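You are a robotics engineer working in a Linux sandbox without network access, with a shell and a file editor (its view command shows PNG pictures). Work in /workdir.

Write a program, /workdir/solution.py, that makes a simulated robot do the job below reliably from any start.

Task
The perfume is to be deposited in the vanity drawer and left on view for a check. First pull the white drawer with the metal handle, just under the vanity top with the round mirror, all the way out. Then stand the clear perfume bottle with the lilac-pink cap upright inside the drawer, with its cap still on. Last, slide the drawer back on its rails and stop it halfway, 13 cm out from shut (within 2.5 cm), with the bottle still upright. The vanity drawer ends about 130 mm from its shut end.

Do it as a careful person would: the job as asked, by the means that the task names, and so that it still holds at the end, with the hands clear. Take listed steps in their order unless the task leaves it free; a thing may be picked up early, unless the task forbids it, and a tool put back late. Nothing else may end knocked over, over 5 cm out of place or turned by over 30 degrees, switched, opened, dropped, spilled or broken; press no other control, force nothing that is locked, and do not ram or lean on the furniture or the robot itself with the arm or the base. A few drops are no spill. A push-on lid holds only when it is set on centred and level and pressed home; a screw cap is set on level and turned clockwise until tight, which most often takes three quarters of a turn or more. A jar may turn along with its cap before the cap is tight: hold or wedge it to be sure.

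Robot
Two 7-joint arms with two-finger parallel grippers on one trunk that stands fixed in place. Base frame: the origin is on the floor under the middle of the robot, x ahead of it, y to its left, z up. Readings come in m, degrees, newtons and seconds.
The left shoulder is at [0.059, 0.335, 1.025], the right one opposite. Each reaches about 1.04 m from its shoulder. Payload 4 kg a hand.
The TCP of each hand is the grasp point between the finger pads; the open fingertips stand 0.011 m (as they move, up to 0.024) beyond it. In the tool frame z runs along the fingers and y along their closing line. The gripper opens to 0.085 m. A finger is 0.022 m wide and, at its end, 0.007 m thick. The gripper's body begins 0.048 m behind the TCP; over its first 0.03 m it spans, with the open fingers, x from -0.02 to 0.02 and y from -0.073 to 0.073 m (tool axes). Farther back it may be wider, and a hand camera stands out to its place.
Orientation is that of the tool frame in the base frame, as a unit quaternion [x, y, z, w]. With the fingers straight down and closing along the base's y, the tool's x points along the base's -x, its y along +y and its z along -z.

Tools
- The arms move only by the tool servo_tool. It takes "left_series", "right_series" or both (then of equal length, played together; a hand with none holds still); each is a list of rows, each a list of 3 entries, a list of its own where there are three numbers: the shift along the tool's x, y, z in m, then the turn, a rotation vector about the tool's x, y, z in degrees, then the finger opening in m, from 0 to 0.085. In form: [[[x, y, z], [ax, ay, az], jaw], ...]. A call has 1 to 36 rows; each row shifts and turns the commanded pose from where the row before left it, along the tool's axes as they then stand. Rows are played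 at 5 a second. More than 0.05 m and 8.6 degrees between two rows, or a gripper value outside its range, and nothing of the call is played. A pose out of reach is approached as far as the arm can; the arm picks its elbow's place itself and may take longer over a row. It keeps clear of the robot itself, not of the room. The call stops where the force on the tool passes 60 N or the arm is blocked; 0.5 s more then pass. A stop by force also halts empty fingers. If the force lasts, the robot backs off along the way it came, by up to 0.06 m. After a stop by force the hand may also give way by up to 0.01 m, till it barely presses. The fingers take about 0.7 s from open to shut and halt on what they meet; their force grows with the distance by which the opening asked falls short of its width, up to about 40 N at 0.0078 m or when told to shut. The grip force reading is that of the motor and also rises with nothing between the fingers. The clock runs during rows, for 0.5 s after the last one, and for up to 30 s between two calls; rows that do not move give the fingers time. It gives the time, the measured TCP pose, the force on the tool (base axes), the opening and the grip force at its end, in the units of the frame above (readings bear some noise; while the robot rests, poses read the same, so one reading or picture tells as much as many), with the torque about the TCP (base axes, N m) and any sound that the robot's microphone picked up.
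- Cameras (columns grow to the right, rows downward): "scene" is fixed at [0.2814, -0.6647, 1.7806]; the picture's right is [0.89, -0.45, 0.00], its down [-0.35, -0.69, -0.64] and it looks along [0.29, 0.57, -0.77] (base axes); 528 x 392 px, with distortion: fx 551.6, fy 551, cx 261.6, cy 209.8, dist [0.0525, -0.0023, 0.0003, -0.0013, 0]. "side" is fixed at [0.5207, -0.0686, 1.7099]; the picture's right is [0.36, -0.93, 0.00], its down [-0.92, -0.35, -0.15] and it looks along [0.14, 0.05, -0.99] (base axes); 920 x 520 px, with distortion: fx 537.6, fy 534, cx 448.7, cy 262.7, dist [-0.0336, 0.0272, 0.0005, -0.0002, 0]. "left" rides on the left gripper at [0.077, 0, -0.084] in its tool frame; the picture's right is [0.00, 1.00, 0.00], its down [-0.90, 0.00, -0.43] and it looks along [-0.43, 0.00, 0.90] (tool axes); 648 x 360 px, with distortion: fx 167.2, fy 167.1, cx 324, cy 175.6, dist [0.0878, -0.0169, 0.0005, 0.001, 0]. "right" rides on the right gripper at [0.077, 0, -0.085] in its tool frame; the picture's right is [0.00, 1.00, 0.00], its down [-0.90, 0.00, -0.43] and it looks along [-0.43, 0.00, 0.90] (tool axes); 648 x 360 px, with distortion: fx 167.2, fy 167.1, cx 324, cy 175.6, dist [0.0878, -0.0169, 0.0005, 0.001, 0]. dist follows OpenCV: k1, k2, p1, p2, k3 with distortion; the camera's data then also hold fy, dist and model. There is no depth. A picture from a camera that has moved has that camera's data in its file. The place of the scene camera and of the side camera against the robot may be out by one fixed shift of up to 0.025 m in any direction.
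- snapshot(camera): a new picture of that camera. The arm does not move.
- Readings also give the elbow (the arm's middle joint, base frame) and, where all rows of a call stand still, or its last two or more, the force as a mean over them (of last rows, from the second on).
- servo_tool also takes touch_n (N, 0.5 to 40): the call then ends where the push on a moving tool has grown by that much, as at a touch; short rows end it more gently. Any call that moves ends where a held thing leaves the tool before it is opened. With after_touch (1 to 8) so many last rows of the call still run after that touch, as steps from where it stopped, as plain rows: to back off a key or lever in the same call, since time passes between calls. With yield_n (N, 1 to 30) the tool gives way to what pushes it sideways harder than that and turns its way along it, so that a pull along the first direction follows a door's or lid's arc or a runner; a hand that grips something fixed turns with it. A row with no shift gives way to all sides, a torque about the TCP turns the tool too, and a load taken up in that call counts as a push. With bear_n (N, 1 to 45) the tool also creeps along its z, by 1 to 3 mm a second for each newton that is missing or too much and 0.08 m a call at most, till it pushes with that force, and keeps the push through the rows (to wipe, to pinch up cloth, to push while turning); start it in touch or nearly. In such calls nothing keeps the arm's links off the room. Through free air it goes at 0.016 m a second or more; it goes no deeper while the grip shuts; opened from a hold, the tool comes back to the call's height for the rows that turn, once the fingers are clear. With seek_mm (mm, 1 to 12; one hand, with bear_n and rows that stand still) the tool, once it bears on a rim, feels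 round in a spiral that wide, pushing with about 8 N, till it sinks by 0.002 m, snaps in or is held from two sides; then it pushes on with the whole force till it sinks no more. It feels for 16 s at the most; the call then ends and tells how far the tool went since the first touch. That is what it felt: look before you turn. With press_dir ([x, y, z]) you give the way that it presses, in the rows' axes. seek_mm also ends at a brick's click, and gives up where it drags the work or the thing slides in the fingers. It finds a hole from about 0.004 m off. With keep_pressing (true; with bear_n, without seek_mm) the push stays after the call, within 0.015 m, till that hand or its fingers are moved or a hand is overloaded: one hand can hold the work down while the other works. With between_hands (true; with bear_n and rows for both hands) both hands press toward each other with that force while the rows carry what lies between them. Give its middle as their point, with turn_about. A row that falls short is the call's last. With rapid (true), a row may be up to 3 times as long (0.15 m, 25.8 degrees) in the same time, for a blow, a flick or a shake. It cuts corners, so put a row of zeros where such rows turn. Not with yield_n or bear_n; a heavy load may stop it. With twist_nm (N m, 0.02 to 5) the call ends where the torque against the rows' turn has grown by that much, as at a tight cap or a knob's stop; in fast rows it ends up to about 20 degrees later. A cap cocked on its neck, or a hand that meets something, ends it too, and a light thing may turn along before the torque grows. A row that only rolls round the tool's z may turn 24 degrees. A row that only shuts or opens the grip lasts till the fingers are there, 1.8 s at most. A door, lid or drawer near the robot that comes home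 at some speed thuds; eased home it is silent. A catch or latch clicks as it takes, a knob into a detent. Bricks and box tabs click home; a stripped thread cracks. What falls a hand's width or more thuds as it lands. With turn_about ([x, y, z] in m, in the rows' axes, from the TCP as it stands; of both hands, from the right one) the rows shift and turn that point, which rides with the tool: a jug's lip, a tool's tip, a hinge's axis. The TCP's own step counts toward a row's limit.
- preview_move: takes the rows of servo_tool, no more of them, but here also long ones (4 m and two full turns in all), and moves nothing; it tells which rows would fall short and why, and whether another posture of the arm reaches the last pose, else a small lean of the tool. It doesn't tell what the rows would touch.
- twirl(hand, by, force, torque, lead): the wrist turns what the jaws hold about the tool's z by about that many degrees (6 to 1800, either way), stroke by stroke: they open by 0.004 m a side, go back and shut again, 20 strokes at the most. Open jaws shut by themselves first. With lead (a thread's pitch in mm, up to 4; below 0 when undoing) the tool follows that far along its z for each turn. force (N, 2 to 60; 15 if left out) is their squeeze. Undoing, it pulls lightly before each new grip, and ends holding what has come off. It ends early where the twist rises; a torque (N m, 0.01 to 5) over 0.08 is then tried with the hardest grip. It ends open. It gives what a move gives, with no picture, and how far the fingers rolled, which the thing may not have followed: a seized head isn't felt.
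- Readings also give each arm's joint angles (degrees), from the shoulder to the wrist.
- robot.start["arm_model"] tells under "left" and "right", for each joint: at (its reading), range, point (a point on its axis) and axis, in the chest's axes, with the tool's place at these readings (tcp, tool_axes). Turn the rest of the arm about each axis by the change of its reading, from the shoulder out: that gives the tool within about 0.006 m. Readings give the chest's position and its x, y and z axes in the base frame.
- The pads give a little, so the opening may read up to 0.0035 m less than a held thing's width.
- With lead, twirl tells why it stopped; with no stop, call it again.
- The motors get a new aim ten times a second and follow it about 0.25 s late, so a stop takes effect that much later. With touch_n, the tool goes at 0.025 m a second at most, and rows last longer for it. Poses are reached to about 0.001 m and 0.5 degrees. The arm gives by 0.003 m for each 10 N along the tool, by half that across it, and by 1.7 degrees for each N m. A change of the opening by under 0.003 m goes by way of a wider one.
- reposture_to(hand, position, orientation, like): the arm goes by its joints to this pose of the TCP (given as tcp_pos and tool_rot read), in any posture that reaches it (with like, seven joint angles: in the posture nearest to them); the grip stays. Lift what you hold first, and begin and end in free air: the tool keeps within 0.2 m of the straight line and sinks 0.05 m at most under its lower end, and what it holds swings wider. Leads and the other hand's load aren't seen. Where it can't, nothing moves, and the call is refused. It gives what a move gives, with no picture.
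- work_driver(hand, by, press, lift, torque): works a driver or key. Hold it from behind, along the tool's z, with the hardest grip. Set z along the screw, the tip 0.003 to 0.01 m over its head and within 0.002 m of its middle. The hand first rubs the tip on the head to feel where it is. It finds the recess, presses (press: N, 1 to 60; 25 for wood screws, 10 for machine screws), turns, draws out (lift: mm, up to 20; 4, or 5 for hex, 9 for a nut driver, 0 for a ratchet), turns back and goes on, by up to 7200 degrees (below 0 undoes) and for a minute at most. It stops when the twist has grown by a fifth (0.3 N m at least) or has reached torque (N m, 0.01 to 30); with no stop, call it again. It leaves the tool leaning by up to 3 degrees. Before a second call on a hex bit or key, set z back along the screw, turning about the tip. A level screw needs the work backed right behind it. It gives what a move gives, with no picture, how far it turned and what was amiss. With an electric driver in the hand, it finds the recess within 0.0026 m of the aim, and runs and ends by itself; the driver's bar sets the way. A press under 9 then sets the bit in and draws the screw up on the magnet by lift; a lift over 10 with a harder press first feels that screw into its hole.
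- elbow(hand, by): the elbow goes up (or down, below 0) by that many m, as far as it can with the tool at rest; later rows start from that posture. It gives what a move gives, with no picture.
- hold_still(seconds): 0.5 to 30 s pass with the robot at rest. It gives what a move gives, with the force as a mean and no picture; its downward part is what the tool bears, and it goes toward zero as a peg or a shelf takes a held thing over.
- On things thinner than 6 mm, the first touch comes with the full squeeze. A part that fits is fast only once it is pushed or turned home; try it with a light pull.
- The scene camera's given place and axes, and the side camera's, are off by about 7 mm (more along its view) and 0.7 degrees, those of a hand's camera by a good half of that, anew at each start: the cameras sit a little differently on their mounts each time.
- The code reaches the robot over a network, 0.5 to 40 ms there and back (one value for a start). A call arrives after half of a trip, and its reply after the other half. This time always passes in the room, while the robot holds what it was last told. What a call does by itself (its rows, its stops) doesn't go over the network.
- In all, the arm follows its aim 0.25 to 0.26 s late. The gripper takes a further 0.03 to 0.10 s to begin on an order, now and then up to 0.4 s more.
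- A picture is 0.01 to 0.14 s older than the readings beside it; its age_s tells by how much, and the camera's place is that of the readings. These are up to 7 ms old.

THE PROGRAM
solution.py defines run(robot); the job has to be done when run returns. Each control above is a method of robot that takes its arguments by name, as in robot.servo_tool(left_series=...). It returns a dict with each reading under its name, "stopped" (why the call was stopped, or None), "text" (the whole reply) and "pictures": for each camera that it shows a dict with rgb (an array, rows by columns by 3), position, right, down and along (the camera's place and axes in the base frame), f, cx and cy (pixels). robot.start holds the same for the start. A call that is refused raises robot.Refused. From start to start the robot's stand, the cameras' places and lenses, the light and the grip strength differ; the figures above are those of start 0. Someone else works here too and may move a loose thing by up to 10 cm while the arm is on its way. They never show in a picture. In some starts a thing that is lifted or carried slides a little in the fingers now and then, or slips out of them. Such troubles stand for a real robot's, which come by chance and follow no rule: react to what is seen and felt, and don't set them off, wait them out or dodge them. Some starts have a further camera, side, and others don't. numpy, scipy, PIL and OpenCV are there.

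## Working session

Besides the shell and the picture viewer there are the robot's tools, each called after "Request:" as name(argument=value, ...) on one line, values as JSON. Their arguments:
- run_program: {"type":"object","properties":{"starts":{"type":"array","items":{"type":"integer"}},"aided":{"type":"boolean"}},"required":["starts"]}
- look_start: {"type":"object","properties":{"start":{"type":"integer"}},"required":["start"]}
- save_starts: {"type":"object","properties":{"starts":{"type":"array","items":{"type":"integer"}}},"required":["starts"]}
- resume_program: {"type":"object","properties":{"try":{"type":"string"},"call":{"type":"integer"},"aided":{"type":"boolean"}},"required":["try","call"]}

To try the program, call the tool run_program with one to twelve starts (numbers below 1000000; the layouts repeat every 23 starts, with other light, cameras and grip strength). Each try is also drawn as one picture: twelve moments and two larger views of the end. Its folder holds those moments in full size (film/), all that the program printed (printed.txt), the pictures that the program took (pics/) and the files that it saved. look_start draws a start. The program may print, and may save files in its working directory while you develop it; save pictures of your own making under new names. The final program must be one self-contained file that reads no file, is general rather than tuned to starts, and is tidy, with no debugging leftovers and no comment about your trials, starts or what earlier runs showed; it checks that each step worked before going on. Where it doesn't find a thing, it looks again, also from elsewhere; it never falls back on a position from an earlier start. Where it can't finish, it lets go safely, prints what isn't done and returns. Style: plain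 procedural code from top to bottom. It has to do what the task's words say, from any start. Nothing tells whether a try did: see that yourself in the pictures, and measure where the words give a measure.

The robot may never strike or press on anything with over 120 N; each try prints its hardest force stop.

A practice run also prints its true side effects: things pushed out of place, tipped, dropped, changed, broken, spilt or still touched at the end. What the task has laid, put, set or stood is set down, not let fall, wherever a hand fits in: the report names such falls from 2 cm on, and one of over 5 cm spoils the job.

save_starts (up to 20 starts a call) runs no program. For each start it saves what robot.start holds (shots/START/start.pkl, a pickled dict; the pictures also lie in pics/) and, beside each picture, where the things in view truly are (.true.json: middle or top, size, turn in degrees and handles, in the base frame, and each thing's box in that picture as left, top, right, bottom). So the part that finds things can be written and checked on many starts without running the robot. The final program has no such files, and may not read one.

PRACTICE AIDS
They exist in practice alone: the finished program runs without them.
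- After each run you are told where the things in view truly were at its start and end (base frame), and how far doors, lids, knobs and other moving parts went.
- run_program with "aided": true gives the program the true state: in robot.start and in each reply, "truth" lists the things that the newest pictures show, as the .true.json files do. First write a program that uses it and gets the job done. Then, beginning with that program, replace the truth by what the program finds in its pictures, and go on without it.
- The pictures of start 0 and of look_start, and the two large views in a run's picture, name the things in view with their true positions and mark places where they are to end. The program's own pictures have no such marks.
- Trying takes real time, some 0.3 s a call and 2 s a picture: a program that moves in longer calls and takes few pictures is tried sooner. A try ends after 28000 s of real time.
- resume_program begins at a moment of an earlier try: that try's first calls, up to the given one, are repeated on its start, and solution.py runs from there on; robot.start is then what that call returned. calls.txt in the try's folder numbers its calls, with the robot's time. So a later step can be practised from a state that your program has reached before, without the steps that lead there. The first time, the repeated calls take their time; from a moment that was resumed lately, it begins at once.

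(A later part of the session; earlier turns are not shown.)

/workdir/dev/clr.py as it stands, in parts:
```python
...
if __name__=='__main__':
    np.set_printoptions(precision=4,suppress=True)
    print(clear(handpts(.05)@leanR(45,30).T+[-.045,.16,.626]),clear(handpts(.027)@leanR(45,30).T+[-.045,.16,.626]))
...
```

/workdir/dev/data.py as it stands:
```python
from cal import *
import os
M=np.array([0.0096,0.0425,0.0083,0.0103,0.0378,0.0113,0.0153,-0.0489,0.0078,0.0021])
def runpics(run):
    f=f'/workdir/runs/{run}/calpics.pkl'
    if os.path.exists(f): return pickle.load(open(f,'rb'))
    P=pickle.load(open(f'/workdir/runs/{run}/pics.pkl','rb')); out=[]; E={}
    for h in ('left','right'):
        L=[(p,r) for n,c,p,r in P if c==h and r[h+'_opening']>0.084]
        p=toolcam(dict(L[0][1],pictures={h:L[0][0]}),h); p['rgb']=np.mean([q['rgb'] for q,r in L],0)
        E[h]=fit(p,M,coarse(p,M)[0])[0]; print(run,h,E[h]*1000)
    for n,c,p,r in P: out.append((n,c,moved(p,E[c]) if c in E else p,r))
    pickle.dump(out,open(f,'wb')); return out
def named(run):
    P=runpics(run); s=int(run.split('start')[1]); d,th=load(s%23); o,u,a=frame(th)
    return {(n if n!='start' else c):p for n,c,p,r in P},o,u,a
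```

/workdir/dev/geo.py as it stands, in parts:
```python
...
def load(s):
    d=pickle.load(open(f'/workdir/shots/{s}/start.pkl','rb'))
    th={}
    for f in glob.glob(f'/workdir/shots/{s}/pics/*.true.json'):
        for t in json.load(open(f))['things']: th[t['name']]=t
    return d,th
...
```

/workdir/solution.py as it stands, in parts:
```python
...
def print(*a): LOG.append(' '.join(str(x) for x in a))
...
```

View /workdir/dev/m1.png

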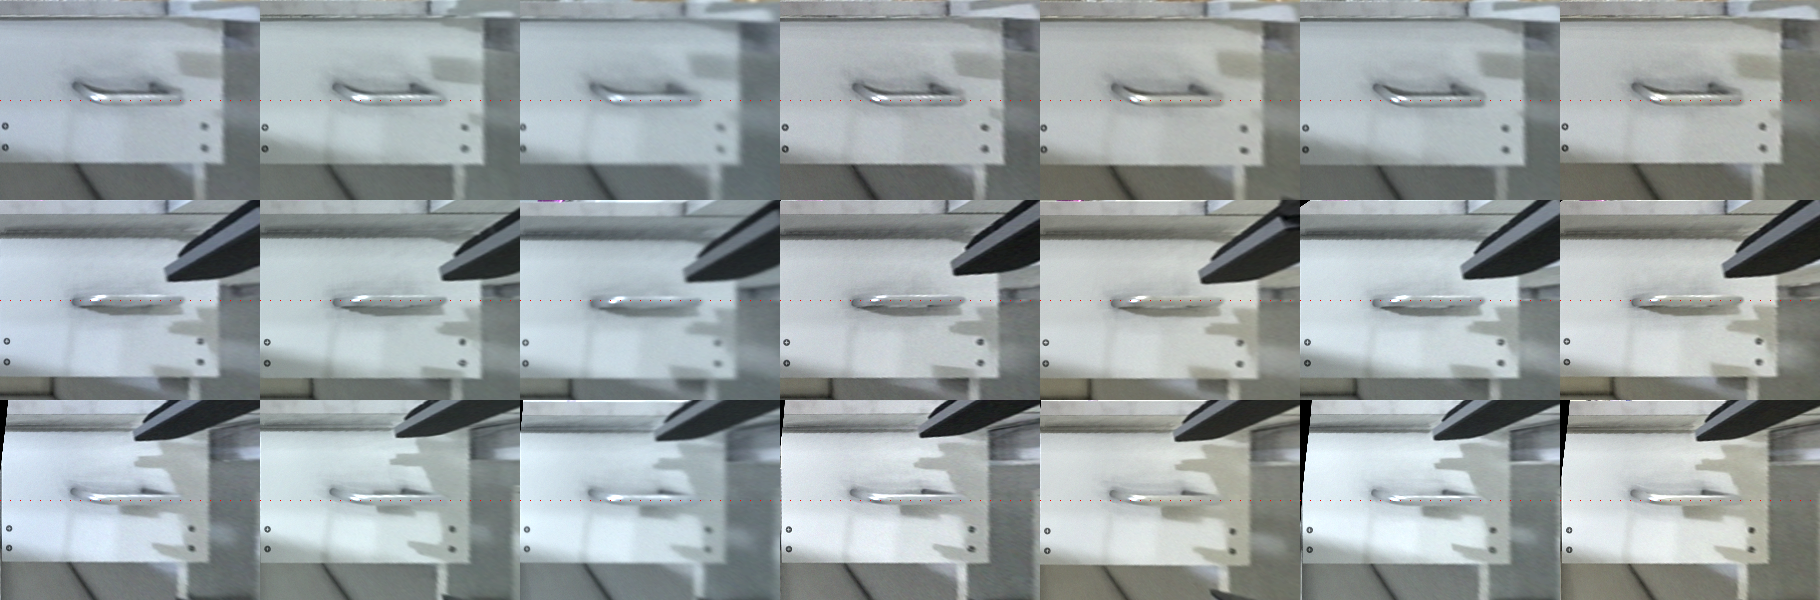

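```bash
cd /workdir/dev && python - <<'E'
from data import *
seen=set()
for s in range(23):
    d,th=load(s)
    k=(np.round(d['left_tcp_pos'],2).tolist(),np.round(d['left_tool_rot'],2).tolist(),np.round(d['right_tcp_pos'],2).tolist(),np.round(d['right_tool_rot'],2).tolist(),np.round(d['right_joint angles']).astype(int).tolist())
    print(s,th['vanity drawer']['handles'][0][:2],*k)
print(d.keys()); print(d['arm_model']['left']['point'][:2],d['arm_model']['left']['range'])
E
grep -h "^right" ../runs/007_start5/log.txt | cut -c1-220; grep -h "^left" ../runs/007_start5/log.txt | tail -14| cut -c1-200
```

```text
0 [0.779, -0.005] [0.51, 0.19, 0.99] [-0.0, 1.0, 0.0, 0.0] [0.48, -0.25, 1.02] [0.0, 1.0, 0.0, 0.0] [-33, 37, -76, 88, 36, 83, 136]
1 [0.779, 0.065] [0.55, 0.3, 0.96] [0.0, 1.0, 0.0, 0.0] [0.49, -0.23, 0.98] [0.0, 1.0, 0.0, 0.0] [-22, 32, -55, 91, 28, 71, 142]
2 [0.744, 0.101] [0.52, 0.35, 1.04] [0.0, 1.0, 0.0, 0.0] [0.53, -0.13, 0.97] [0.0, 1.0, 0.0, 0.0] [4, 35, -34, 78, 20, 73, 141]
3 [0.779, -0.005] [0.51, 0.19, 0.99] [-0.0, 1.0, 0.0, 0.0] [0.58, -0.23, 0.94] [0.0, 1.0, 0.0, 0.0] [-13, 43, -47, 75, 31, 74, 146]
4 [0.779, 0.065] [0.57, 0.31, 0.96] [-0.0, 1.0, 0.0, 0.0] [0.5, -0.22, 1.0] [0.0, 1.0, 0.0, 0.0] [-20, 31, -54, 87, 26, 75, 143]
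5 [0.744, 0.1] [0.58, 0.28, 0.95] [0.0, 1.0, 0.0, 0.0] [0.52, -0.17, 0.94] [0.0, 1.0, 0.0, 0.0] [-7, 35, -43, 87, 25, 68, 140]
6 [0.779, -0.006] [0.5, 0.2, 0.98] [0.0, 1.0, 0.0, 0.0] [0.52, -0.29, 1.02] [0.0, 1.0, 0.0, 0.0] [-33, 40, -72, 81, 38, 86, 142]
7 [0.779, 0.065] [0.49, 0.24, 1.03] [-0.0, 1.0, 0.0, 0.0] [0.52, -0.16, 1.02] [-0.0, 1.0, 0.0, 0.0] [-2, 31, -38, 76, 19, 80, 144]
8 [0.744, 0.101] [0.49, 0.32, 1.0] [0.0, 1.0, 0.0, 0.0] [0.52, -0.17, 0.96] [0.0, 1.0, 0.0, 0.0] [-7, 34, -42, 86, 24, 69, 141]
9 [0.779, -0.005] [0.51, 0.19, 1.03] [0.0, 1.0, 0.0, 0.0] [0.47, -0.28, 1.01] [0.0, 1.0, 0.0, 0.0] [-40, 39, -83, 93, 39, 84, 134]
10 [0.779, 0.065] [0.55, 0.29, 0.94] [-0.0, 1.0, 0.0, 0.0] [0.5, -0.2, 0.97] [0.0, 1.0, 0.0, 0.0] [-15, 34, -51, 89, 27, 71, 140]
11 [0.744, 0.101] [0.56, 0.37, 0.99] [0.0, 1.0, 0.0, 0.0] [0.52, -0.17, 0.98] [0.0, 1.0, 0.0, 0.0] [-9, 34, -47, 84, 26, 73, 139]
12 [0.779, -0.005] [0.52, 0.17, 0.96] [-0.0, 1.0, 0.0, 0.0] [0.49, -0.24, 1.02] [0.0, 1.0, 0.0, 0.0] [-29, 36, -71, 87, 34, 81, 137]
13 [0.779, 0.065] [0.56, 0.29, 0.94] [-0.0, 1.0, 0.0, 0.0] [0.52, -0.14, 1.02] [0.0, 1.0, 0.0, 0.0] [0, 32, -38, 74, 19, 81, 143]
14 [0.744, 0.101] [0.57, 0.32, 0.95] [-0.0, 1.0, 0.0, 0.0] [0.51, -0.18, 1.04] [0.0, 1.0, 0.0, 0.0] [-6, 30, -42, 76, 20, 81, 145]
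15 [0.779, 0.065] [0.51, 0.18, 0.99] [0.0, 1.0, 0.0, 0.0] [0.51, -0.17, 0.99] [0.0, 1.0, 0.0, 0.0] [-9, 34, -48, 82, 25, 76, 140]
16 [0.744, 0.101] [0.48, 0.25, 1.04] [0.0, 1.0, 0.0, 0.0] [0.5, -0.2, 1.03] [0.0, 1.0, 0.0, 0.0] [-19, 33, -60, 82, 29, 81, 139]
17 [0.744, 0.101] [0.57, 0.27, 0.96] [-0.0, 1.0, 0.0, 0.0] [0.52, -0.16, 1.01] [0.0, 1.0, 0.0, 0.0] [-2, 32, -39, 77, 20, 78, 144]
18 [0.744, 0.101] [0.58, 0.37, 0.94] [0.0, 1.0, 0.0, 0.0] [0.51, -0.18, 0.99] [0.0, 1.0, 0.0, 0.0] [-10, 33, -46, 84, 24, 74, 142]
19 [0.744, 0.101] [0.54, 0.31, 0.99] [-0.0, 1.0, 0.0, 0.0] [0.52, -0.15, 0.98] [0.0, 1.0, 0.0, 0.0] [-2, 33, -39, 81, 21, 73, 142]
20 [0.744, 0.101] [0.47, 0.28, 1.03] [-0.0, 1.0, 0.0, 0.0] [0.53, -0.13, 0.95] [0.0, 1.0, 0.0, 0.0] [1, 36, -38, 81, 23, 70, 139]
21 [0.744, 0.101] [0.55, 0.31, 0.94] [-0.0, 1.0, 0.0, 0.0] [0.53, -0.11, 0.95] [0.0, 1.0, 0.0, 0.0] [8, 36, -29, 78, 18, 70, 142]
22 [0.744, 0.101] [0.5, 0.21, 1.01] [-0.0, 1.0, 0.0, 0.0] [0.53, -0.13, 0.94] [-0.0, 1.0, 0.0, 0.0] [2, 37, -36, 81, 22, 69, 139]
dict_keys(['stopped', 'text', 't', 'left_tcp_pos', 'left_tool_rot', 'left_contact_force', 'left_wrist_torque', 'left_opening', 'left_grasp_force', 'left_joint angles', 'left_elbow', 'right_tcp_pos', 'right_tool_rot', 'right_contact_force', 'right_wrist_torque', 'right_opening', 'right_grasp_force', 'right_joint angles', 'right_elbow', 'chest position', 'chest axes', 'pictures', 'arm_model'])
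[[0.06, 0.33, -0.1284], [0.0586, 0.3352, 0.0]] [[-175.0, 175.0], [-126.0, 126.0], [-175.0, 175.0], [2.0, 145.0], [-175.0, 175.0], [-117.0, 117.0], [-175.0, 175.0]]
right t 1.5 err [-0.0015  0.0012  0.0013] 0.2 F [0.2, 0.2, -0.1] T [-0.02, 0.02, 0.01] open 0.0852 0.0 q [-31.8, 20.2, -48.7, 98.1, 16.1, 68.9, 159.0] None []
right t 20.6 err [ 0.002  -0.0018  0.0006] 0.3 F [-0.5, -0.7, 0.4] T [0.0, 0.0, 0.03] open 0.0852 0.0 q [42.5, 39.8, -6.8, 134.5, -27.3, -51.5, 97.9] None []
right t 22.2 err [-0.0003 -0.0014  0.0017] 0.2 F [0.7, 0.1, 1.6] T [-0.01, 0.05, -0.03] open 0.0852 0.0 q [43.9, 76.3, -1.8, 107.9, -19.6, -79.6, 90.3] None []
right t 23.4 err [0.0002 0.0015 0.0007] 0.3 F [-0.3, 0.1, 0.1] T [-0.02, 0.03, -0.01] open 0.0852 0.1 q [42.4, 91.4, 0.0, 89.1, -17.3, -75.7, 90.0] None []
right t 24.4 err [ 0.0001  0.0011 -0.0014] 0.3 F [-0.4, -0.6, -0.6] T [0.04, -0.03, 0.02] open 0.0852 0.0 q [40.8, 84.8, 0.1, 88.8, -16.3, -68.6, 91.8] None []
right t 25.7 err [-0.0016 -0.0004 -0.0007] 0.3 F [-0.1, -0.5, 0.1] T [-0.03, -0.02, 0.02] open 0.0396 0.0 q [40.9, 86.4, 0.4, 83.1, -17.2, -64.7, 92.9] None []
right t 27.9 err [-0.0237 -0.0136  0.0051] 0.2 F [0.2, -0.2, -0.1] T [0.02, -0.01, 0.01] open 0.0396 0.1 q [40.0, 88.7, 1.5, 75.3, -16.2, -59.3, 93.2] stopped in row 9 (right hand): the force on the tool changed by as mu
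right t 28.8 err [-0.0006 -0.0001  0.0002] 0.2 F [-0.5, -0.1, -0.3] T [0.02, -0.02, -0.05] open 0.0396 0.1 q [40.2, 88.2, 1.4, 77.0, -16.2, -60.3, 92.9] None []
right grip 0.0114 21.8 F [-0.8, -1.3, 4.5] T [-0.22, -0.24, 0.1]
right t 41.9 err [0.0279 0.0282 0.0001] 0.6 F [3.5, -0.2, 0.8] T [-0.23, -0.39, -0.15] open 0.0116 21.8 q [37.6, 93.5, 3.3, 120.4, -12.4, -107.4, 80.1] stopped in row 28 (right hand): the force on the tool changed by as 
right t 79.9 err [-0.0002  0.0002  0.0002] 0.3 F [-3.3, -1.7, 0.6] T [-0.41, -0.42, 0.11] open 0.0113 21.6 q [39.4, 86.9, 2.2, 101.7, -13.4, -82.9, 85.9] None []
right grip 0.0402 0.0 F [-0.3, -0.4, -0.1] T [-0.02, 0.0, 0.04]
right t 82.4 err [-0.0009  0.0007  0.0019] 0.4 F [-0.1, 1.0, -0.5] T [0.01, 0.04, 0.01] open 0.0402 0.0 q [41.4, 86.1, 1.2, 114.7, -15.4, -94.4, 83.3] None []
left t 48.6 err [-0.0001 -0.0003 -0.0012] 0.3 F [0.2, -0.8, 0.2] T [0.05, 0.03, -0.01] open 0.0853 0.0 q [-15.8, 57.3, -33.4, 61.4, 8.5, 44.3, 41.8] None []
left t 50.4 err [ 0.0014 -0.0005 -0.0005] 0.3 F [-0.9, 1.3, -0.5] T [-0.04, -0.02, 0.02] open 0.0853 0.1 q [-9.4, 67.8, -30.4, 52.8, 9.9, 41.0, 41.0] None []
left grip 0.0262 21.8 F [0.4, 0.6, 0.1] T [0.01, -0.03, 0.0]
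left t 53.4 err [-0.0004  0.0005 -0.0009] 0.2 F [-0.4, 0.0, -0.4] T [-0.01, 0.01, 0.02] open 0.0274 21.5 q [-9.8, 65.3, -30.8, 53.0, 9.3, 43.0, 40.7] None []
left t 55.0 err [ 0.0004 -0.0005  0.0005] 0.3 F [-0.3, 0.3, -0.8] T [-0.02, 0.03, 0.01] open 0.0274 22.1 q [-6.4, 56.8, -28.1, 72.4, 9.3, 30.3, 33.0] None []
left t 57.0 err [0.0001 0.0007 0.    ] 0.2 F [0.3, -0.1, -1.4] T [-0.01, -0.01, -0.03] open 0.0274 22.2 q [-7.9, 64.4, -46.7, 66.8, 15.3, 50.7, 67.4] None []
left t 58.4 err [-0.0012 -0.0007 -0.0005] 0.2 F [0.3, 0.3, -0.2] T [0.01, 0.01, 0.02] open 0.0274 22.0 q [-4.8, 61.1, -46.6, 76.0, 16.4, 42.7, 60.4] None []
left t 60.1 err [-0.0009  0.0001  0.0005] 0.5 F [-0.8, -0.3, -0.6] T [-0.01, 0.0, 0.0] open 0.0274 21.9 q [-3.3, 68.2, -43.3, 76.5, 18.8, 35.8, 62.0] None []
left t 61.7 err [ 0.0007 -0.0011  0.0002] 0.3 F [-1.1, -0.7, -0.3] T [0.02, 0.01, -0.01] open 0.0274 22.1 q [-2.3, 76.6, -41.2, 74.4, 20.9, 30.1, 64.7] None []
left t 63.4 err [-0.0006 -0.0001  0.0376] 0.3 F [-0.7, -1.1, 0.8] T [-0.01, -0.01, -0.02] open 0.0274 21.6 q [-2.5, 78.2, -41.4, 73.8, 21.0, 29.7, 65.5] stopped in row 5 (left hand): the force on the 
left grip 0.0424 0.1 F [-0.3, -0.2, 0.5] T [-0.03, -0.04, -0.01]
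left t 67.7 err [ 0.0011 -0.0001  0.0008] 0.3 F [-0.1, -0.5, 0.5] T [0.03, -0.01, -0.01] open 0.0424 0.0 q [-3.1, 71.5, -42.5, 76.1, 19.6, 33.0, 63.3] None []
left t 71.9 err [-0.      0.0003 -0.0002] 0.3 F [-0.3, 1.1, -0.2] T [-0.03, 0.0, -0.05] open 0.0424 0.0 q [-4.6, 63.1, -45.7, 76.2, 16.6, 40.8, 61.4] None []
left t 74.1 err [ 0.0019  0.002  -0.0026] 0.4 F [0.0, 0.3, 0.1] T [0.01, -0.01, 0.02] open 0.0855 0.0 q [-6.2, 40.8, -26.2, 96.1, 8.0, 25.0, 27.4] None []
```

```bash
cd /workdir/dev && cat > per.py <<'E'
import itertools

import cv2
import numpy as np
from scipy import ndimage, optimize
from scipy.spatial.transform import Rotation

UP = np.array([0.0, 0.0, 1.0])
CAP_RADIUS = 0.0105
CAP_LENGTH = 0.031
CAP_HEIGHT = 0.070
CAP_TINT = np.array([0.10, 0.15])
BAR_LENGTH = 0.09
BAR_THICKNESS = 0.011

# Edges of one open finger and half of the palm: two ends in tool axes, points to sample.
GRIPPER_EDGES = [
    ((0.0096, 0.0508, 0.0103), (0.0096, 0.0425, 0.0103), 4),
    ((0.0096, 0.0425, 0.0103), (-0.0096, 0.0425, 0.0103), 7),
    ((-0.0096, 0.0425, 0.0103), (-0.0096, 0.0425, -0.0275), 12),
    ((0.0096, 0.0508, 0.0053), (0.0096, 0.0508, 0.0103), 2),
    ((0.0113, 0.0153, -0.0489), (0.0113, 0.0078, -0.0489), 8),
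    ((0.0113, 0.0078, -0.0489), (0.0113, 0.0, -0.0510), 5),
    ((0.0113, 0.0153, -0.0519), (0.0113, 0.0153, -0.0489), 3),
    ((-0.0096, 0.0425, -0.0275), (-0.0096, 0.0465, -0.0275), 2),
]
MOUNT_SPREAD = np.array([0.004, 0.004, 0.008, 0.007, 0.007, 0.007])


def unit(vector):
    return vector / np.linalg.norm(vector, axis=-1, keepdims=True)


def heading(degrees):
    return np.array([np.cos(np.radians(degrees)), np.sin(np.radians(degrees)), 0.0])


def project(view, points):
    """Pixel coordinates of points; those out of the lens's range land far outside."""
    local = (points - view["position"]) @ view["axes"]
    depth = np.maximum(local[..., 2], 1e-3)
    x, y = local[..., 0] / depth, local[..., 1] / depth
    k1, k2, p1, p2, k3 = view["dist"]
    r2 = x * x + y * y
    gain = 1 + r2 * (k1 + r2 * (k2 + r2 * k3))
    column = view["f"] * (x * gain + 2 * p1 * x * y + p2 * (r2 + 2 * x * x)) + view["cx"]
    row = view["fy"] * (y * gain + p1 * (r2 + 2 * y * y) + 2 * p2 * x * y) + view["cy"]
    return np.where((r2 < 4.5)[..., None], np.stack([column, row], -1), -1000.0)


def sight_line(view, pixel):
    lens = np.array([[view["f"], 0, view["cx"]], [0, view["fy"], view["cy"]], [0, 0, 1]])
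    x, y = cv2.undistortPoints(np.array([[pixel]], float), lens, np.array(view["dist"], float))[0, 0]
    return unit(view["axes"] @ [x, y, 1.0])


def sample(image, pixels):
    return ndimage.map_coordinates(image, [pixels[..., 1], pixels[..., 0]], order=1, mode="nearest")


def log_grey(view):
    return np.log(view["rgb"].mean(axis=2, dtype=np.float32) + 15)


def remounted(view, error):
    """The view with its camera shifted and turned along and about its own axes."""
    return dict(view, position=view["position"] + view["axes"] @ error[:3],
                axes=view["axes"] @ Rotation.from_rotvec(error[3:]).as_matrix())


def gripper_outline():
    points, directions = [], []
    for start, end, count in GRIPPER_EDGES:
        margin = 0.25 if count < 6 else 0.12
        line = np.array(start) + np.outer(np.linspace(margin, 1 - margin, count), np.subtract(end, start))
        along = np.tile(unit(np.subtract(end, start)), (count, 1))
        points += [line, line * [1, -1, 1]]
        directions += [along, along * [-1, 1, -1]]
    return np.vstack(points), np.vstack(directions)


def mount_error(views):
    """How a hand camera sits on its mount, from the outline of the open gripper in its views."""
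    place, turn = views[0]["tool"]
    camera = dict(views[0], position=turn.T @ (views[0]["position"] - place), axes=turn.T @ views[0]["axes"])
    grey = ndimage.gaussian_filter(np.mean([view["rgb"].mean(axis=2) for view in views], axis=0), 0.6)
    points, directions = gripper_outline()
    tangent = unit(project(camera, points + 1e-4 * directions) - project(camera, points))
    outward = tangent[:, ::-1] * [-1, 1]

    across, along = np.arange(-12, 12.1, 1), np.arange(-24, 24.1, 1.5)
    shifts = np.array(list(itertools.product(across, across, along))) / 1000
    pixels = project(camera, points - (shifts @ camera["axes"].T)[:, None])
    soft = np.log(ndimage.gaussian_filter(grey, 1.0) + 15)
    contrast = np.minimum(sample(soft, pixels + 2.5 * outward) - sample(soft, pixels - 2.5 * outward), 0.7)
    error = np.r_[shifts[contrast.mean(axis=1).argmax()], 0, 0, 0]

    for reach in (4, 3, 2.5):
        steps = np.arange(-reach, reach + 0.01, 0.1)
        pixels = project(remounted(camera, error), points)
        trail = pixels[:, None] + steps[:, None] * outward[:, None]
        slope = sample(grey, trail + 0.75 * outward[:, None]) - sample(grey, trail - 0.75 * outward[:, None])
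        peak = steps[slope.argmax(axis=1)]
        weight = np.maximum(slope - 0.6 * slope.max(axis=1)[:, None], 0) * (abs(steps - peak[:, None]) < 2)
        edge = pixels + (weight @ steps / (weight.sum(axis=1) + 1e-9))[:, None] * outward
        usable = (slope.max(axis=1) > 6) & (abs(peak) < reach - 0.35)

        def misfit(trial):
            gaps = ((project(remounted(camera, trial), points) - edge) * outward).sum(axis=1)
            return np.r_[gaps * usable / 0.3, trial / MOUNT_SPREAD]

        error = optimize.least_squares(misfit, error, loss="soft_l1", x_scale=MOUNT_SPREAD).x
    return error


COMPASS = np.array([heading(degrees)[:2] for degrees in range(0, 360, 15)])
RING = np.array([heading(degrees)[:2] for degrees in range(0, 360, 10)])


def lilac_patches(view):
    """The cap-coloured patches of a view, each as its extent in every compass direction."""
    levels = np.log(cv2.GaussianBlur(view["rgb"].astype(np.float32), (0, 0), 0.7) + 4)
    tint = levels[..., ::2] - levels[..., 1:2]
    tint -= np.median(tint[levels[..., 1] > np.percentile(levels[..., 1], 70)], axis=0)
    lilac = (tint / CAP_TINT).min(axis=2).astype(np.float32)
    fine = cv2.resize(lilac, None, fx=2, fy=2, interpolation=cv2.INTER_LINEAR)
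    disc = cv2.getStructuringElement(cv2.MORPH_ELLIPSE, (9, 9))
    labels, count = ndimage.label(cv2.morphologyEx((fine > 0.5).astype(np.uint8), cv2.MORPH_OPEN, disc))
    patches = []
    for index, box in enumerate(ndimage.find_objects(labels), 1):
        rows, columns = np.nonzero(labels[box] == index)
        if len(rows) < 120 or not 0.7 < np.median(fine[box][rows, columns]) < 1.6:
            continue
        pixels = np.c_[columns + box[1].start, rows + box[0].start] / 2 - 0.25
        patches.append({"view": view, "middle": pixels.mean(axis=0), "extent": (pixels @ COMPASS.T).max(axis=0) + 0.2})
    return patches


def cap_extent(view, centre, axis):
    side = unit(np.cross(axis, [0.6, 0.8, 0.1]))
    ring = CAP_RADIUS * RING @ np.array([side, np.cross(axis, side)])
    rims = centre + np.vstack([ring + axis * CAP_LENGTH / 2, ring - axis * CAP_LENGTH / 2])
    return (project(view, rims) @ COMPASS.T).max(axis=0)


def fit_cap(patches, axis=UP, lean_spread=0.001, height=None):
    """The cap that explains the patches best: its centre, its axis and the misfit in pixels."""
    first = patches[0]
    width = (first["extent"][:12] + first["extent"][12:]).min()
    line = sight_line(first["view"], first["middle"])
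    guess = first["view"]["position"] + line * 2 * CAP_RADIUS * first["view"]["f"] / width / (line @ first["view"]["axes"][:, 2])

    def gaps(trial):
        leaning = Rotation.from_rotvec(trial[3:]).apply(axis)
        return np.concatenate([cap_extent(patch["view"], trial[:3], leaning) - patch["extent"] for patch in patches])

    def misfit(trial):
        off_height = 0 if height is None else (trial[2] - height) / 0.0005
        return np.r_[gaps(trial), off_height, trial[3:] / lean_spread]

    best = optimize.least_squares(misfit, np.r_[guess, 0, 0, 0], x_scale=[0.001] * 3 + [min(lean_spread, 0.05)] * 3, max_nfev=40).x
    return best[:3], Rotation.from_rotvec(best[3:]).apply(axis), np.sqrt(np.mean(gaps(best) ** 2))
E
cat > tv.py <<'E'
import per, data, sys, time, pickle, numpy as np, cv2
from per import *
np.set_printoptions(precision=4,suppress=True,linewidth=170)
RUNS=['006_start0','006_start1','006_start2','006_start24']+['007_start%d'%i for i in (0,3,4,5,6,7,8,9)]
def toview(p,r,c):
    return dict(p,position=np.array(p['position']),axes=np.c_[p['right'],p['down'],p['along']],tool=(np.array(r[c+'_tcp_pos']),Rotation.from_quat(r[c+'_tool_rot']).as_matrix()),truth=r.get('truth'),r=r)
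def views(run,raw=False):
    P=pickle.load(open(f'/workdir/runs/{run}/pics.pkl','rb')) if raw else data.runpics(run)
    return {(n if n!='start' else c):toview(p,r,c) for n,c,p,r in P if c in('left','right')}
def tcap(v,name='perfume cap'):
    t=[t for t in v['truth'] or [] if t['name']==name]; return (np.array(t[0]['centre']),t[0]['tilt']) if t else (np.full(3,np.nan),0)
E
cat > c4.py <<'E'
from tv import *
for run in RUNS:
    V=views(run,True); t=time.time()
    print(run,*[mount_error([V[n] for n in N])*1000 for N in (('s1','s2'),('s1','s2','s3','s4','d1','d2'),('h1','h2','h3'))],round(time.time()-t,1))
E
sed -i 's/precision=4/precision=1/' tv.py; python c4.py;  sed -i 's/precision=1/precision=4/' tv.py
```

```text
006_start0 [-0.4 -2.5 -6.9  1.   5.   0.1] [-0.2 -2.3 -6.8  1.8  3.1  1.6] [-0.5 -2.6 -4.8 -5.4 -3.1  6.8] 1.9
006_start1 [ -0.3  -0.7  -1.8   3.1   1.4 -16.3] [ -0.2  -1.   -1.8   0.1   1.4 -14.5] [ 1.9  0.5  0.9 -3.6 -0.4 -0.9] 1.8
006_start2 [-1.6 -0.3  3.3 -1.1  2.1  1.5] [-1.5 -0.2  3.3 -0.3  2.2  2.8] [-0.6 -5.3 -4.7 -5.   2.8 -1.5] 1.8
006_start24 [ -2.7  -4.4  -1.4 -13.8   6.5  -4.1] [-2.6 -4.  -1.5 -8.   6.7 -2.1] [-0.1  0.5 -1.7 -1.   1.4 -7. ] 1.8
007_start0 [-0.4 -2.5 -6.9  1.   5.   0.1] [-0.2 -2.3 -6.8  1.8  3.1  1.6] [-0.5 -2.6 -4.8 -5.4 -3.1  6.8] 1.8
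007_start3 [-6.8 -1.1 -2.1  6.  -5.6 -4.7] [-6.8 -1.3 -2.1  3.9 -5.7 -5. ] [-3.2 -3.4  1.7 -8.4 10.3  6.9] 1.9
007_start4 [ 4.3  3.   4.2  0.2  9.1 -5.1] [ 4.3  2.9  4.2 -1.   8.6 -4.8] [-3.3  1.4 -7.1  0.6  1.2 -4.2] 1.9
007_start5 [ 2.1  1.5  0.4 -5.8  3.6  2.1] [ 2.2  1.7  0.3 -3.1  3.   4.1] [ 1.   2.   8.7 -4.5  1.4 -3.7] 1.5
007_start6 [ 1.8 -3.3  3.9 -1.3 -1.1 -9.2] [ 1.9 -3.3  4.  -2.3 -1.5 -8.4] [-1.   0.7  3.2 -3.5  0.6  2.7] 1.4
007_start7 [ 2.8  0.3 -2.5  5.7 -4.4  0.1] [ 2.9  0.3 -2.5  4.8 -5.2  1. ] [-0.4  2.  -4.9 -5.5 -3.   2.6] 1.6
007_start8 [ 5.3  0.8 -0.7 -8.4  5.6 -4.6] [ 5.4  1.1 -0.8 -4.8  5.1 -3.6] [-0.7 -1.7 12.4 -0.2  1.4  1.7] 1.7
007_start9 [ 2.1  2.3  1.9 -6.9 -3.3  0.4] [ 2.   2.7  1.8 -1.  -3.2 -1.8] [  1.5   4.4   4.9 -12.3  -1.8   6.2] 1.7
```

```bash
cd /workdir/dev && cat > c5.py <<'E'
from tv import *
def near(v):
    c,_=tcap(v); P=lilac_patches(v)
    if not P: return None,0
    if np.isnan(c[0]): return max(P,key=lambda p:p['extent'][0]+p['extent'][12]),len(P)
    x=project(v,c); return min(P,key=lambda p:np.linalg.norm(p['middle']-x)),len(P)
def f(x): return '%4.1f,%4.1f,%4.1f'%tuple(x*1000)
for run in RUNS:
    V=views(run); t=time.time(); P={n:near(V[n]) for n in V}
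    out=[]
    for N in (('s1','s2'),('s1','s2','s3'),('s2',),('b2',),('b3',)):
        c,ax,r=fit_cap([P[n][0] for n in N]); out.append('%s|%.2f'%(f(c-tcap(V[N[0]])[0]),r))
    for n in ('b1','b2'):
        c,ax,r=fit_cap([P[n][0]],height=0.8255); out.append('H%s|%.2f'%(f(c-tcap(V[n])[0]),r))
    print(run[4:],*out,''.join(str(P[n][1]) for n in V))
print()
for run in RUNS:
    V=views(run); out=[]
    for n in ('g','lift','over','low','down'):
        if n not in V: continue
        p,k=near(V[n])
        if p is None: out.append('none'); continue
        c,ax,r=fit_cap([p],lean_spread=0.3); T=tcap(V[n]); out.append('%s|%2.0f/%2.0f|%.2f'%(f(c-T[0]),np.degrees(np.arccos(ax[2])),T[1],r))
    if 'up' in V and 'up2' in V and near(V['up'])[0] and near(V['up2'])[0]:
        c,ax,r=fit_cap([near(V[n])[0] for n in ('up','up2')],lean_spread=0.3); T=tcap(V['up2']); out.append('D%s|%2.0f/%2.0f|%.2f'%(f(c-T[0]),np.degrees(np.arccos(ax[2])),T[1],r))
    print(run[4:],*out)
E
python c5.py
```

```text
start0  nan, nan, nan|0.53  nan, nan, nan|1.06 12.3, 5.3,-10.4|0.17  3.1,-2.4,-5.5|0.33  0.9, 1.0,-2.3|0.47 H 2.8, 1.7, 0.3|0.55 H 2.5,-1.7, 0.4|0.49 011111101221111111
start1  2.5, 0.2,-1.4|0.71  2.1,-0.2,-1.0|0.74 13.9, 8.9,-14.3|0.28  1.9,-1.2,-7.0|0.37 -0.6, 1.3,-4.0|0.72 H 1.5, 0.2, 0.2|0.72 H 1.1,-0.2, 0.3|0.60 01111110122111111111110
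start2  nan, nan, nan|0.46  nan, nan, nan|0.51  8.1, 5.9,-8.7|0.15  2.0,-2.2,-7.6|0.36  0.2,-0.2,-2.2|0.50 H 1.5,-0.6, 0.3|0.55 H 1.2,-1.2, 0.3|0.66 01111110112111211111110
start24  1.8,-1.4,-1.6|0.51  0.7,-1.7,-0.7|0.56  8.0, 3.7,-8.9|0.17  1.4,-3.5,-9.2|0.22 -2.3,-1.3,-3.3|0.53 H-0.1,-1.6, 0.3|0.57 H 0.2,-2.4, 0.3|0.64 31111110122111211111110
start0  nan, nan, nan|0.58  nan, nan, nan|1.08 11.9, 5.5,-10.5|0.17  3.7,-1.8,-3.8|0.31  0.6, 0.5,-1.5|0.56 H 2.7, 1.9, 0.3|0.55 H 3.2,-1.3, 0.4|0.42 01111110122111111111111111
start3  nan, nan, nan|0.79  nan, nan, nan|0.76 11.0, 4.0,-13.7|0.14  1.0,-2.6,-8.5|0.47 -2.1, 0.5,-3.5|0.74 H-0.5,-0.7, 0.3|0.64 H 0.1,-1.2, 0.2|0.77 01111110122111111111111110
start4 -0.3,-0.4,-3.0|0.44 -0.5,-0.6,-2.8|0.45  6.1, 4.8,-10.3|0.13  0.7,-2.8,-9.0|0.35 -1.9,-0.1,-3.1|0.75 H-1.5,-1.1, 0.3|0.56 H-0.9,-1.7, 0.2|0.79 01111110112111111111111110
start5  nan, nan, nan|0.45  nan, nan, nan|0.48  8.3, 5.6,-8.2|0.14  3.2,-2.7,-7.7|0.37  0.5,-0.9,-1.9|0.64 H 1.4,-1.1, 0.3|0.47 H 2.0,-1.7, 0.2|0.69 01111110112111111111111110
start6  nan, nan, nan|1.91  nan, nan, nan|1.64  9.4, 4.8,-9.7|0.16  2.2,-0.5,-8.4|0.44 -0.7, 1.8,-2.1|0.47 H 0.3, 0.8, 0.3|0.59 H 0.9, 0.5, 0.2|0.80 11111110112111111111111110
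start7  2.9, 0.3,-2.4|0.45  1.8,-0.4,-1.4|0.54  9.8, 5.9,-10.4|0.19  2.6,-1.7,-7.4|0.35  0.2, 1.0,-3.0|0.73 H 1.5,-0.0, 0.3|0.53 H 1.5,-0.8, 0.3|0.64 01111110122111111111111110
start8  2.1,-0.2,-0.1|0.51  2.1,-0.4,-0.0|0.54  8.6, 7.0,-8.8|0.16  3.3,-2.3,-7.2|0.47  0.1, 0.3,-2.5|0.67 H 2.0,-0.4, 0.3|0.51 H 2.1,-1.5, 0.3|0.71 11111110012111111111111110
start9  5.0, 1.0,-6.2|2.04  4.7, 0.2,-5.9|1.72  9.6, 2.7,-8.9|0.17  2.9,-2.5,-8.5|0.34  0.4, 0.4,-2.2|0.66 H 1.5,-0.4, 0.3|0.57 H 1.5,-1.3, 0.2|0.72 01111110112111111111111110

start0  2.6,-0.0, 3.3| 5/ 0|0.37  2.2,-0.6, 3.4| 6/ 0|0.43  0.6,-2.8,10.4| 7/ 0|0.94  0.4,-1.0, 6.8| 7/ 0|0.93
start1  1.1,-0.2, 2.7| 7/ 0|0.44  1.0, 0.5, 2.0| 6/ 1|0.43  0.7,-0.5, 3.8| 9/ 0|0.67  0.3,-0.0, 1.6| 8/ 0|0.67  0.6, 0.3, 2.1| 7/ 0|0.77 D 0.0,-1.4, 3.7| 3/ 0|0.26
start2  1.7,-1.1, 3.3| 6/ 0|0.38  1.4,-1.5, 3.0| 6/ 0|0.65  1.1,-1.8, 5.4| 7/ 0|1.01  0.4,-1.3, 2.1| 6/ 0|0.46  1.1,-1.9, 3.3| 6/ 0|0.73 D 1.0,-1.9, 2.2| 2/ 0|0.39
start24 -0.9,-1.1, 2.0| 5/ 0|0.35  0.3,-2.1, 3.9| 7/ 0|0.48 -1.0,-0.9, 0.3| 5/ 0|0.38 -0.7,-1.1, 0.7| 5/ 0|0.43 -0.8,-0.3, 0.8| 5/ 0|0.26 D-0.2,-1.5,-0.4| 1/ 0|0.43
start0  2.1,-0.4, 1.5| 4/ 0|0.32  2.5,-0.3, 3.1| 5/ 0|0.49  1.3,-1.5, 3.0| 9/ 3|0.88  1.4,-1.1, 3.0| 9/ 3|0.61  1.8,-0.9, 2.3|10/ 5|0.59 D 1.2, 0.0, 1.6| 1/ 0|0.46
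start3 -0.7, 0.3,-0.2| 4/ 0|0.64 -0.6, 0.7, 0.6| 4/ 0|0.47 -1.0, 0.1,-0.1| 5/ 0|0.62 -0.8,-0.5,-0.2| 3/ 2|0.73 -1.0,-0.5, 1.7| 4/ 1|0.86 D-0.8,-0.7, 5.4| 1/ 0|0.43
start4 -0.7,-0.2, 1.2| 5/ 0|0.62 -0.7,-0.3, 1.6| 4/ 0|0.77 -0.8, 0.1, 0.3| 4/ 0|0.81  0.5, 1.5, 0.3| 9/ 0|0.79 -0.7, 0.2, 0.1| 6/ 0|0.61 D-1.2,-0.2, 4.6| 1/ 0|0.44
start5  1.8,-0.9, 0.5| 3/ 0|0.39  0.9,-1.2, 0.3| 1/ 3|0.28  1.1,-0.6,-2.1| 0/ 3|0.37  0.7,-0.9,-0.2| 4/ 3|0.46  1.0, 0.8,-5.1| 4/ 6|0.26 D 0.5,-1.3, 3.4| 1/ 0|0.37
start6  0.7, 0.5,-0.2| 3/ 0|0.28  0.4, 0.2, 0.9| 4/ 0|0.46 -0.1, 0.1, 0.1| 4/ 0|0.70  0.7,-0.4,-0.2| 6/ 1|0.53  0.2,-0.4, 1.4| 7/ 2|0.92 D 0.1,-0.1, 0.5| 0/ 0|0.56
start7  1.5, 0.2, 0.7| 5/ 0|0.41  1.4, 0.5, 1.4| 4/ 1|0.49  0.6,-0.6, 2.1| 5/ 1|0.43  1.9, 2.1,-0.7|10/ 1|0.93  2.0,-0.0, 1.3| 6/ 0|0.94 D 0.9,-0.8, 4.6| 1/ 0|0.43
start8  1.7,-0.6, 2.5| 4/ 0|0.52  1.6,-0.1, 2.1| 4/ 0|0.47  0.7,-1.4, 1.0| 4/ 0|0.57  2.0, 0.4,-0.3|10/ 0|0.69  1.0,-0.4, 0.9| 5/ 0|0.54 D 0.6,-1.4, 2.3| 2/ 0|0.45
start9  0.9,-0.1, 2.1| 5/ 0|0.38  1.2,-0.4, 2.1| 5/ 0|0.33  1.2,-0.8, 2.2| 5/ 1|0.45  1.0,-1.5, 1.3| 4/ 1|0.51  0.8,-1.4, 1.6| 4/ 1|0.57 D 1.6,-1.5, 4.8| 1/ 0|0.39
```

```bash
cd /workdir/dev && cat > c6.py <<'E'
from tv import *
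obs=[]
for run in RUNS[1:]:
    V=views(run)
    for n in ('s2','s3','s4','b1','b2','b3','g','lift','over','up','up2','end'):
        if n not in V: continue
        v=V[n]; c,t=tcap(v)
        if np.isnan(c[0]) or t>0: continue
        P=lilac_patches(v); x=project(v,c); p=min(P,key=lambda p:np.linalg.norm(p['middle']-x))
        obs.append((run,n,v,c,p['extent']))
print(len(obs))
def res(q):
    Rt,Rb,Lt,Lb,off=q[:5]; out=[]
    for run,n,v,c,e in obs:
        v=remounted(v,q[5:11]); ring=np.c_[RING,np.zeros(36)]
        rims=c+np.vstack([ring*Rt+UP*Lt,ring*Rb-UP*Lb]); g=(project(v,rims)@COMPASS.T).max(0)-e-off
        d=np.linalg.norm(v['position']-c); s=np.hypot(0.4,0.0007*167/d)
        t=np.linalg.lstsq(COMPASS,g,rcond=None)[0]
        out+=[(g-COMPASS@t)/0.25/3,t/s]
    return np.concatenate(out+[q[5:11]/[.001,.001,.001,.005,.005,.005]])
q0=np.r_[.0105,.0105,.0155,.0155,0,np.zeros(6)]
s=optimize.least_squares(res,q0,x_scale=[1e-3]*4+[1]+[1e-3]*6,loss='soft_l1'); print(s.x*1000,s.cost,0.5*(res(q0)**2).sum())
E
python c6.py
```

```text
119
[10.6401  9.1182 13.6875 17.2294 91.8469  0.399   1.5656  1.9498  1.7835 -1.9113  0.5032] 593.9790747227826 2808.9897044272875
```

```bash
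cd /workdir/dev && sed -i 's/\[.001,.001,.001,.005,.005,.005\]/[1e-6]*6/' c6.py && python c6.py
```

```text
119
[10.7551  8.9929 14.587  16.2783 43.8011  0.      0.     -0.     -0.      0.     -0.    ] 673.8346412258109 2808.9897044272875
```

```bash
cd /workdir/dev && python - <<'E'
s=open('per.py').read()
s=s.replace("CAP_RADIUS = 0.0105\n","CAP_RADIUS = 0.0107\nCAP_FOOT_RADIUS = 0.0090\n").replace("CAP_HEIGHT = 0.070","CAP_HEIGHT = 0.0695")
s=s.replace("""    ring = CAP_RADIUS * RING @ np.array([side, np.cross(axis, side)])
    rims = centre + np.vstack([ring + axis * CAP_LENGTH / 2, ring - axis * CAP_LENGTH / 2])""","""    ring = RING @ np.array([side, np.cross(axis, side)])
    rims = centre + np.vstack([CAP_RADIUS * ring + axis * CAP_LENGTH / 2, CAP_FOOT_RADIUS * ring - axis * CAP_LENGTH / 2])""")
s=s.replace("""        patches.append({"view\"""","""        if pixels.min() < 0.5 or (pixels.max(axis=0) > np.array(lilac.shape[::-1]) - 1.5).any():
            continue
        patches.append({"view\"""")
s+='''

def grid(origin, first, first_steps, second, second_steps):
    """Points of a plane: rows run along `first`, columns along `second`."""
    return origin + first_steps[:, None, None] * first + second_steps[None, :, None] * second


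def flattened(view, points):
    """The view's log brightness at a grid of points; NaN where it does not see them."""
    pixels = project(view, points).astype(np.float32)
    return cv2.remap(log_grey(view), pixels, None, cv2.INTER_LINEAR, borderValue=np.nan)


def make_frame(corner, degrees):
    return {"corner": corner, "degrees": degrees, "right": heading(degrees), "out": heading(degrees - 90)}


def spot(frame, right, out, up):
    return frame["corner"] + right * frame["right"] + out * frame["out"] + up * UP


def find_corner(views, near):
    """The inner corner between the vanity's front edge and the table beside it, at the height of `near`."""
    cell, edge_cells = 0.003, 70
    steps = np.arange(-0.45, 0.451, cell)
    close = abs(steps) < 0.27
    best_score, best = 0.0, None
    for degrees in range(-90, 1, 2):
        frame = make_frame(near, degrees)
        points = grid(near, frame["right"], steps, frame["out"], steps)
        flats = [ndimage.gaussian_filter(flattened(view, points), 1.0) for view in views]
        rise_right = np.clip([np.nan_to_num(np.gradient(flat, axis=0)) for flat in flats], 0, 0.04).min(axis=0)
        fall_out = np.clip([np.nan_to_num(-np.gradient(flat, axis=1)) for flat in flats], 0, 0.04).min(axis=0)
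        front = ndimage.uniform_filter1d(fall_out, edge_cells, axis=0, origin=edge_cells // 2 - 1)
        table = ndimage.uniform_filter1d(rise_right, edge_cells, axis=1, origin=-edge_cells // 2)
        score = np.sqrt(abs(front * table)) * np.outer(close, close & (steps > 0))
        row, column = np.unravel_index(score.argmax(), score.shape)
        if score[row, column] > best_score:
            best_score, best = score[row, column], make_frame(points[row, column], degrees)
    return best,best_score


def edge_line(view, start, along, brighter):
    """Offset and slope of the brightness step that runs near a line, and the share of it that is seen."""
    lengths, offsets = np.arange(0.02, 0.18, 0.004), np.arange(-0.02, 0.0201, 0.0005)
    flat = flattened(view, grid(start, along, lengths, brighter, offsets))
    rise = np.nan_to_num(ndimage.gaussian_filter1d(flat, 2, axis=1, order=1))
    found, clear = offsets[rise.argmax(axis=1)], rise.max(axis=1) > 0.008
    line = optimize.least_squares(lambda trial: (trial[0] + trial[1] * lengths - found) * clear,
                                  [np.median(found), 0.0], loss="cauchy", f_scale=0.001).x
    return line[0], line[1], np.mean(clear & (abs(line[0] + line[1] * lengths - found) < 0.0015))


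def refine_corner(view, frame):
    """The frame fitted to the two edges in a view from above their corner."""
    front, front_slope, front_seen = edge_line(view, frame["corner"], -frame["right"], -frame["out"])
    table, table_slope, table_seen = edge_line(view, frame["corner"], frame["out"], frame["right"])
    turn = np.degrees((table_slope - front_slope) / 2)
    return make_frame(spot(frame, table, -front, 0), frame["degrees"] + turn),(front_seen,table_seen,np.degrees(table_slope),np.degrees(-front_slope))


def find_handle(views, frame):
    """The middle of the level bar that all views show under the vanity's edge."""
    rights, ups = np.arange(-0.2, 0.12, 0.002), np.arange(-0.2, -0.02, 0.001)
    best_score, best = 0.0, None
    for out in np.arange(-0.03, 0.031, 0.005):
        points = grid(spot(frame, 0, out, 0), frame["right"], rights, UP, ups)
        ridges = []
        for view in views:
            flat = np.nan_to_num(flattened(view, points))
            ridge = np.minimum(abs(flat - ndimage.median_filter(flat, (1, 31))), 0.15)
            ridges.append(ndimage.uniform_filter(ridge, (3, round(BAR_THICKNESS / 0.001))))
        score = ndimage.uniform_filter1d(np.prod(ridges, axis=0) ** (1 / len(views)), round(BAR_LENGTH / 0.002), axis=0)
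        row, column = np.unravel_index(score.argmax(), score.shape)
        if score[row, column] > best_score:
            best_score, best, second = score[row, column], points[row, column], score[:,abs(ups-ups[column])>0.02].max()
    return best,best_score,second
'''
open('per.py','w').write(s)
E
cat > c7.py <<'E'
from tv import *
for run in RUNS:
    V=views(run); _,o,u,a=data.named(run); t=time.time()
    loc=lambda p:np.array([(p-o)@u,(p-o)@a,p[2]])
    P=[lilac_patches(V[n]) for n in ('s2','s3')]
    c,ax,r=min((fit_cap(list(p)) for p in itertools.product(*P)),key=lambda x:x[2])
    f,sc=find_corner([V['s1'],V['s2']],c-CAP_HEIGHT*UP); t1=time.time()-t
    g,info=refine_corner(V['s3'],f); t=time.time()
    h,hs,h2=find_handle([V[n] for n in('h1','h2','h3')],g)
    print(run[4:],'%.2f'%r,loc(f['corner']),f['degrees'],'%.3f'%sc,'|',loc(g['corner'])[:2],'%.2f'%g['degrees'],np.round(info,2),'|',loc(h),'%.3f %.3f'%(hs,h2),'%.1f %.1f'%(t1,time.time()-t))
E
python c7.py
```

```text
start0 0.61 [0.0237 0.     0.7606] -44 0.040 | [0.0237 0.0008] -44.43 [ 1.    0.75 -0.   -0.87] | [-0.0686 -0.0282  0.5606] 0.149 0.120 2.0 0.9
start1 0.41 [0.0252 0.0006 0.7547] -46 0.040 | [0.0229 0.0001] -44.28 [0.98 0.65 2.17 1.27] | [-0.0874 -0.0235  0.7347] 0.134 0.120 1.7 0.9
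start2 0.25 [ 0.0278 -0.0001  0.7544] -44 0.040 | [0.0261 0.0009] -44.68 [ 0.95  0.68 -0.43 -0.93] | [-0.092  -0.0184  0.7344] 0.133 0.106 1.8 0.9
start24 0.33 [0.0238 0.0014 0.7549] -44 0.040 | [0.0251 0.001 ] -44.76 [ 1.    0.68 -0.78 -0.74] | [-0.091  -0.0236  0.7349] 0.146 0.114 1.9 0.9
start0 0.62 [ 0.0234 -0.0001  0.7601] -44 0.040 | [0.0256 0.0009] -44.99 [ 1.    0.85 -1.1  -0.88] | [-0.0504 -0.0291  0.5601] 0.148 0.120 1.7 0.9
start3 0.32 [0.0283 0.0024 0.7534] -46 0.040 | [0.0283 0.0026] -45.38 [1.   0.62 0.   1.23] | [-0.0895 -0.0182  0.7334] 0.129 0.101 1.7 0.9
start4 0.29 [0.0222 0.0014 0.7528] -44 0.040 | [0.0237 0.0024] -44.54 [ 1.    0.6  -0.4  -0.67] | [-0.0265 -0.0222  0.7328] 0.125 0.103 1.7 0.9
start5 0.27 [0.026  0.0011 0.7552] -46 0.040 | [ 0.0255 -0.0001] -44.71 [1.   0.62 1.37 1.2 ] | [-0.0826 -0.0245  0.7352] 0.148 0.110 1.5 0.8
start6 0.28 [ 0.023  -0.      0.7553] -44 0.040 | [ 0.023  -0.0005] -44.27 [ 1.    0.62  0.   -0.54] | [-0.0473 -0.0246  0.7353] 0.144 0.117 1.9 0.9
start7 0.28 [0.0252 0.0012 0.7543] -46 0.040 | [0.0197 0.0003] -43.60 [1.   0.52 3.64 1.16] | [-0.0929 -0.022   0.7343] 0.129 0.116 1.5 0.9
start8 0.27 [ 0.0292 -0.0017  0.7553] -46 0.040 | [ 0.0265 -0.0005] -44.78 [1.   0.8  1.24 1.2 ] | [-0.0816 -0.025   0.7353] 0.144 0.116 1.5 0.9
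start9 0.29 [ 0.0281 -0.0003  0.7543] -44 0.040 | [0.0271 0.0004] -44.73 [ 1.    0.62 -0.82 -0.65] | [-0.081  -0.0191  0.7343] 0.127 0.111 1.5 0.8
```

```bash
cd /workdir/dev && python - <<'E'
s=open('per.py').read()
s=s.replace("""round(BAR_LENGTH / 0.002), axis=0)
""","""round(BAR_LENGTH / 0.002), axis=0)
        score *= abs(ups + 0.105) < 0.055
""").replace("np.arange(-0.2, -0.02, 0.001)","np.arange(-0.19, -0.02, 0.001)")
open('per.py','w').write(s)
E
python c7.py | cut -d'|' -f3
```

```text
 [ 0.0194 -0.0291  0.6466] 0.120 0.032 2.4 0.9
 [ 0.0125 -0.0248  0.6477] 0.120 0.027 1.9 0.8
 [ 0.0219 -0.0291  0.6464] 0.120 0.028 1.9 0.9
 [ 0.0149 -0.029   0.6459] 0.119 0.023 1.9 0.9
 [ 0.0136 -0.0241  0.6481] 0.120 0.024 1.9 0.9
 [ 0.0165 -0.0275  0.6474] 0.110 0.026 1.5 0.8
 [ 0.0134 -0.0275  0.6468] 0.105 0.026 1.4 0.8
 [ 0.0193 -0.03    0.6452] 0.111 0.031 1.5 0.8
 [ 0.0166 -0.0304  0.6463] 0.118 0.032 1.5 0.8
 [ 0.0169 -0.0296  0.6473] 0.118 0.034 1.5 0.9
 [ 0.0144 -0.0254  0.6473] 0.116 0.025 2.0 0.9
 [ 0.019  -0.0296  0.6463] 0.118 0.032 1.4 0.6
```

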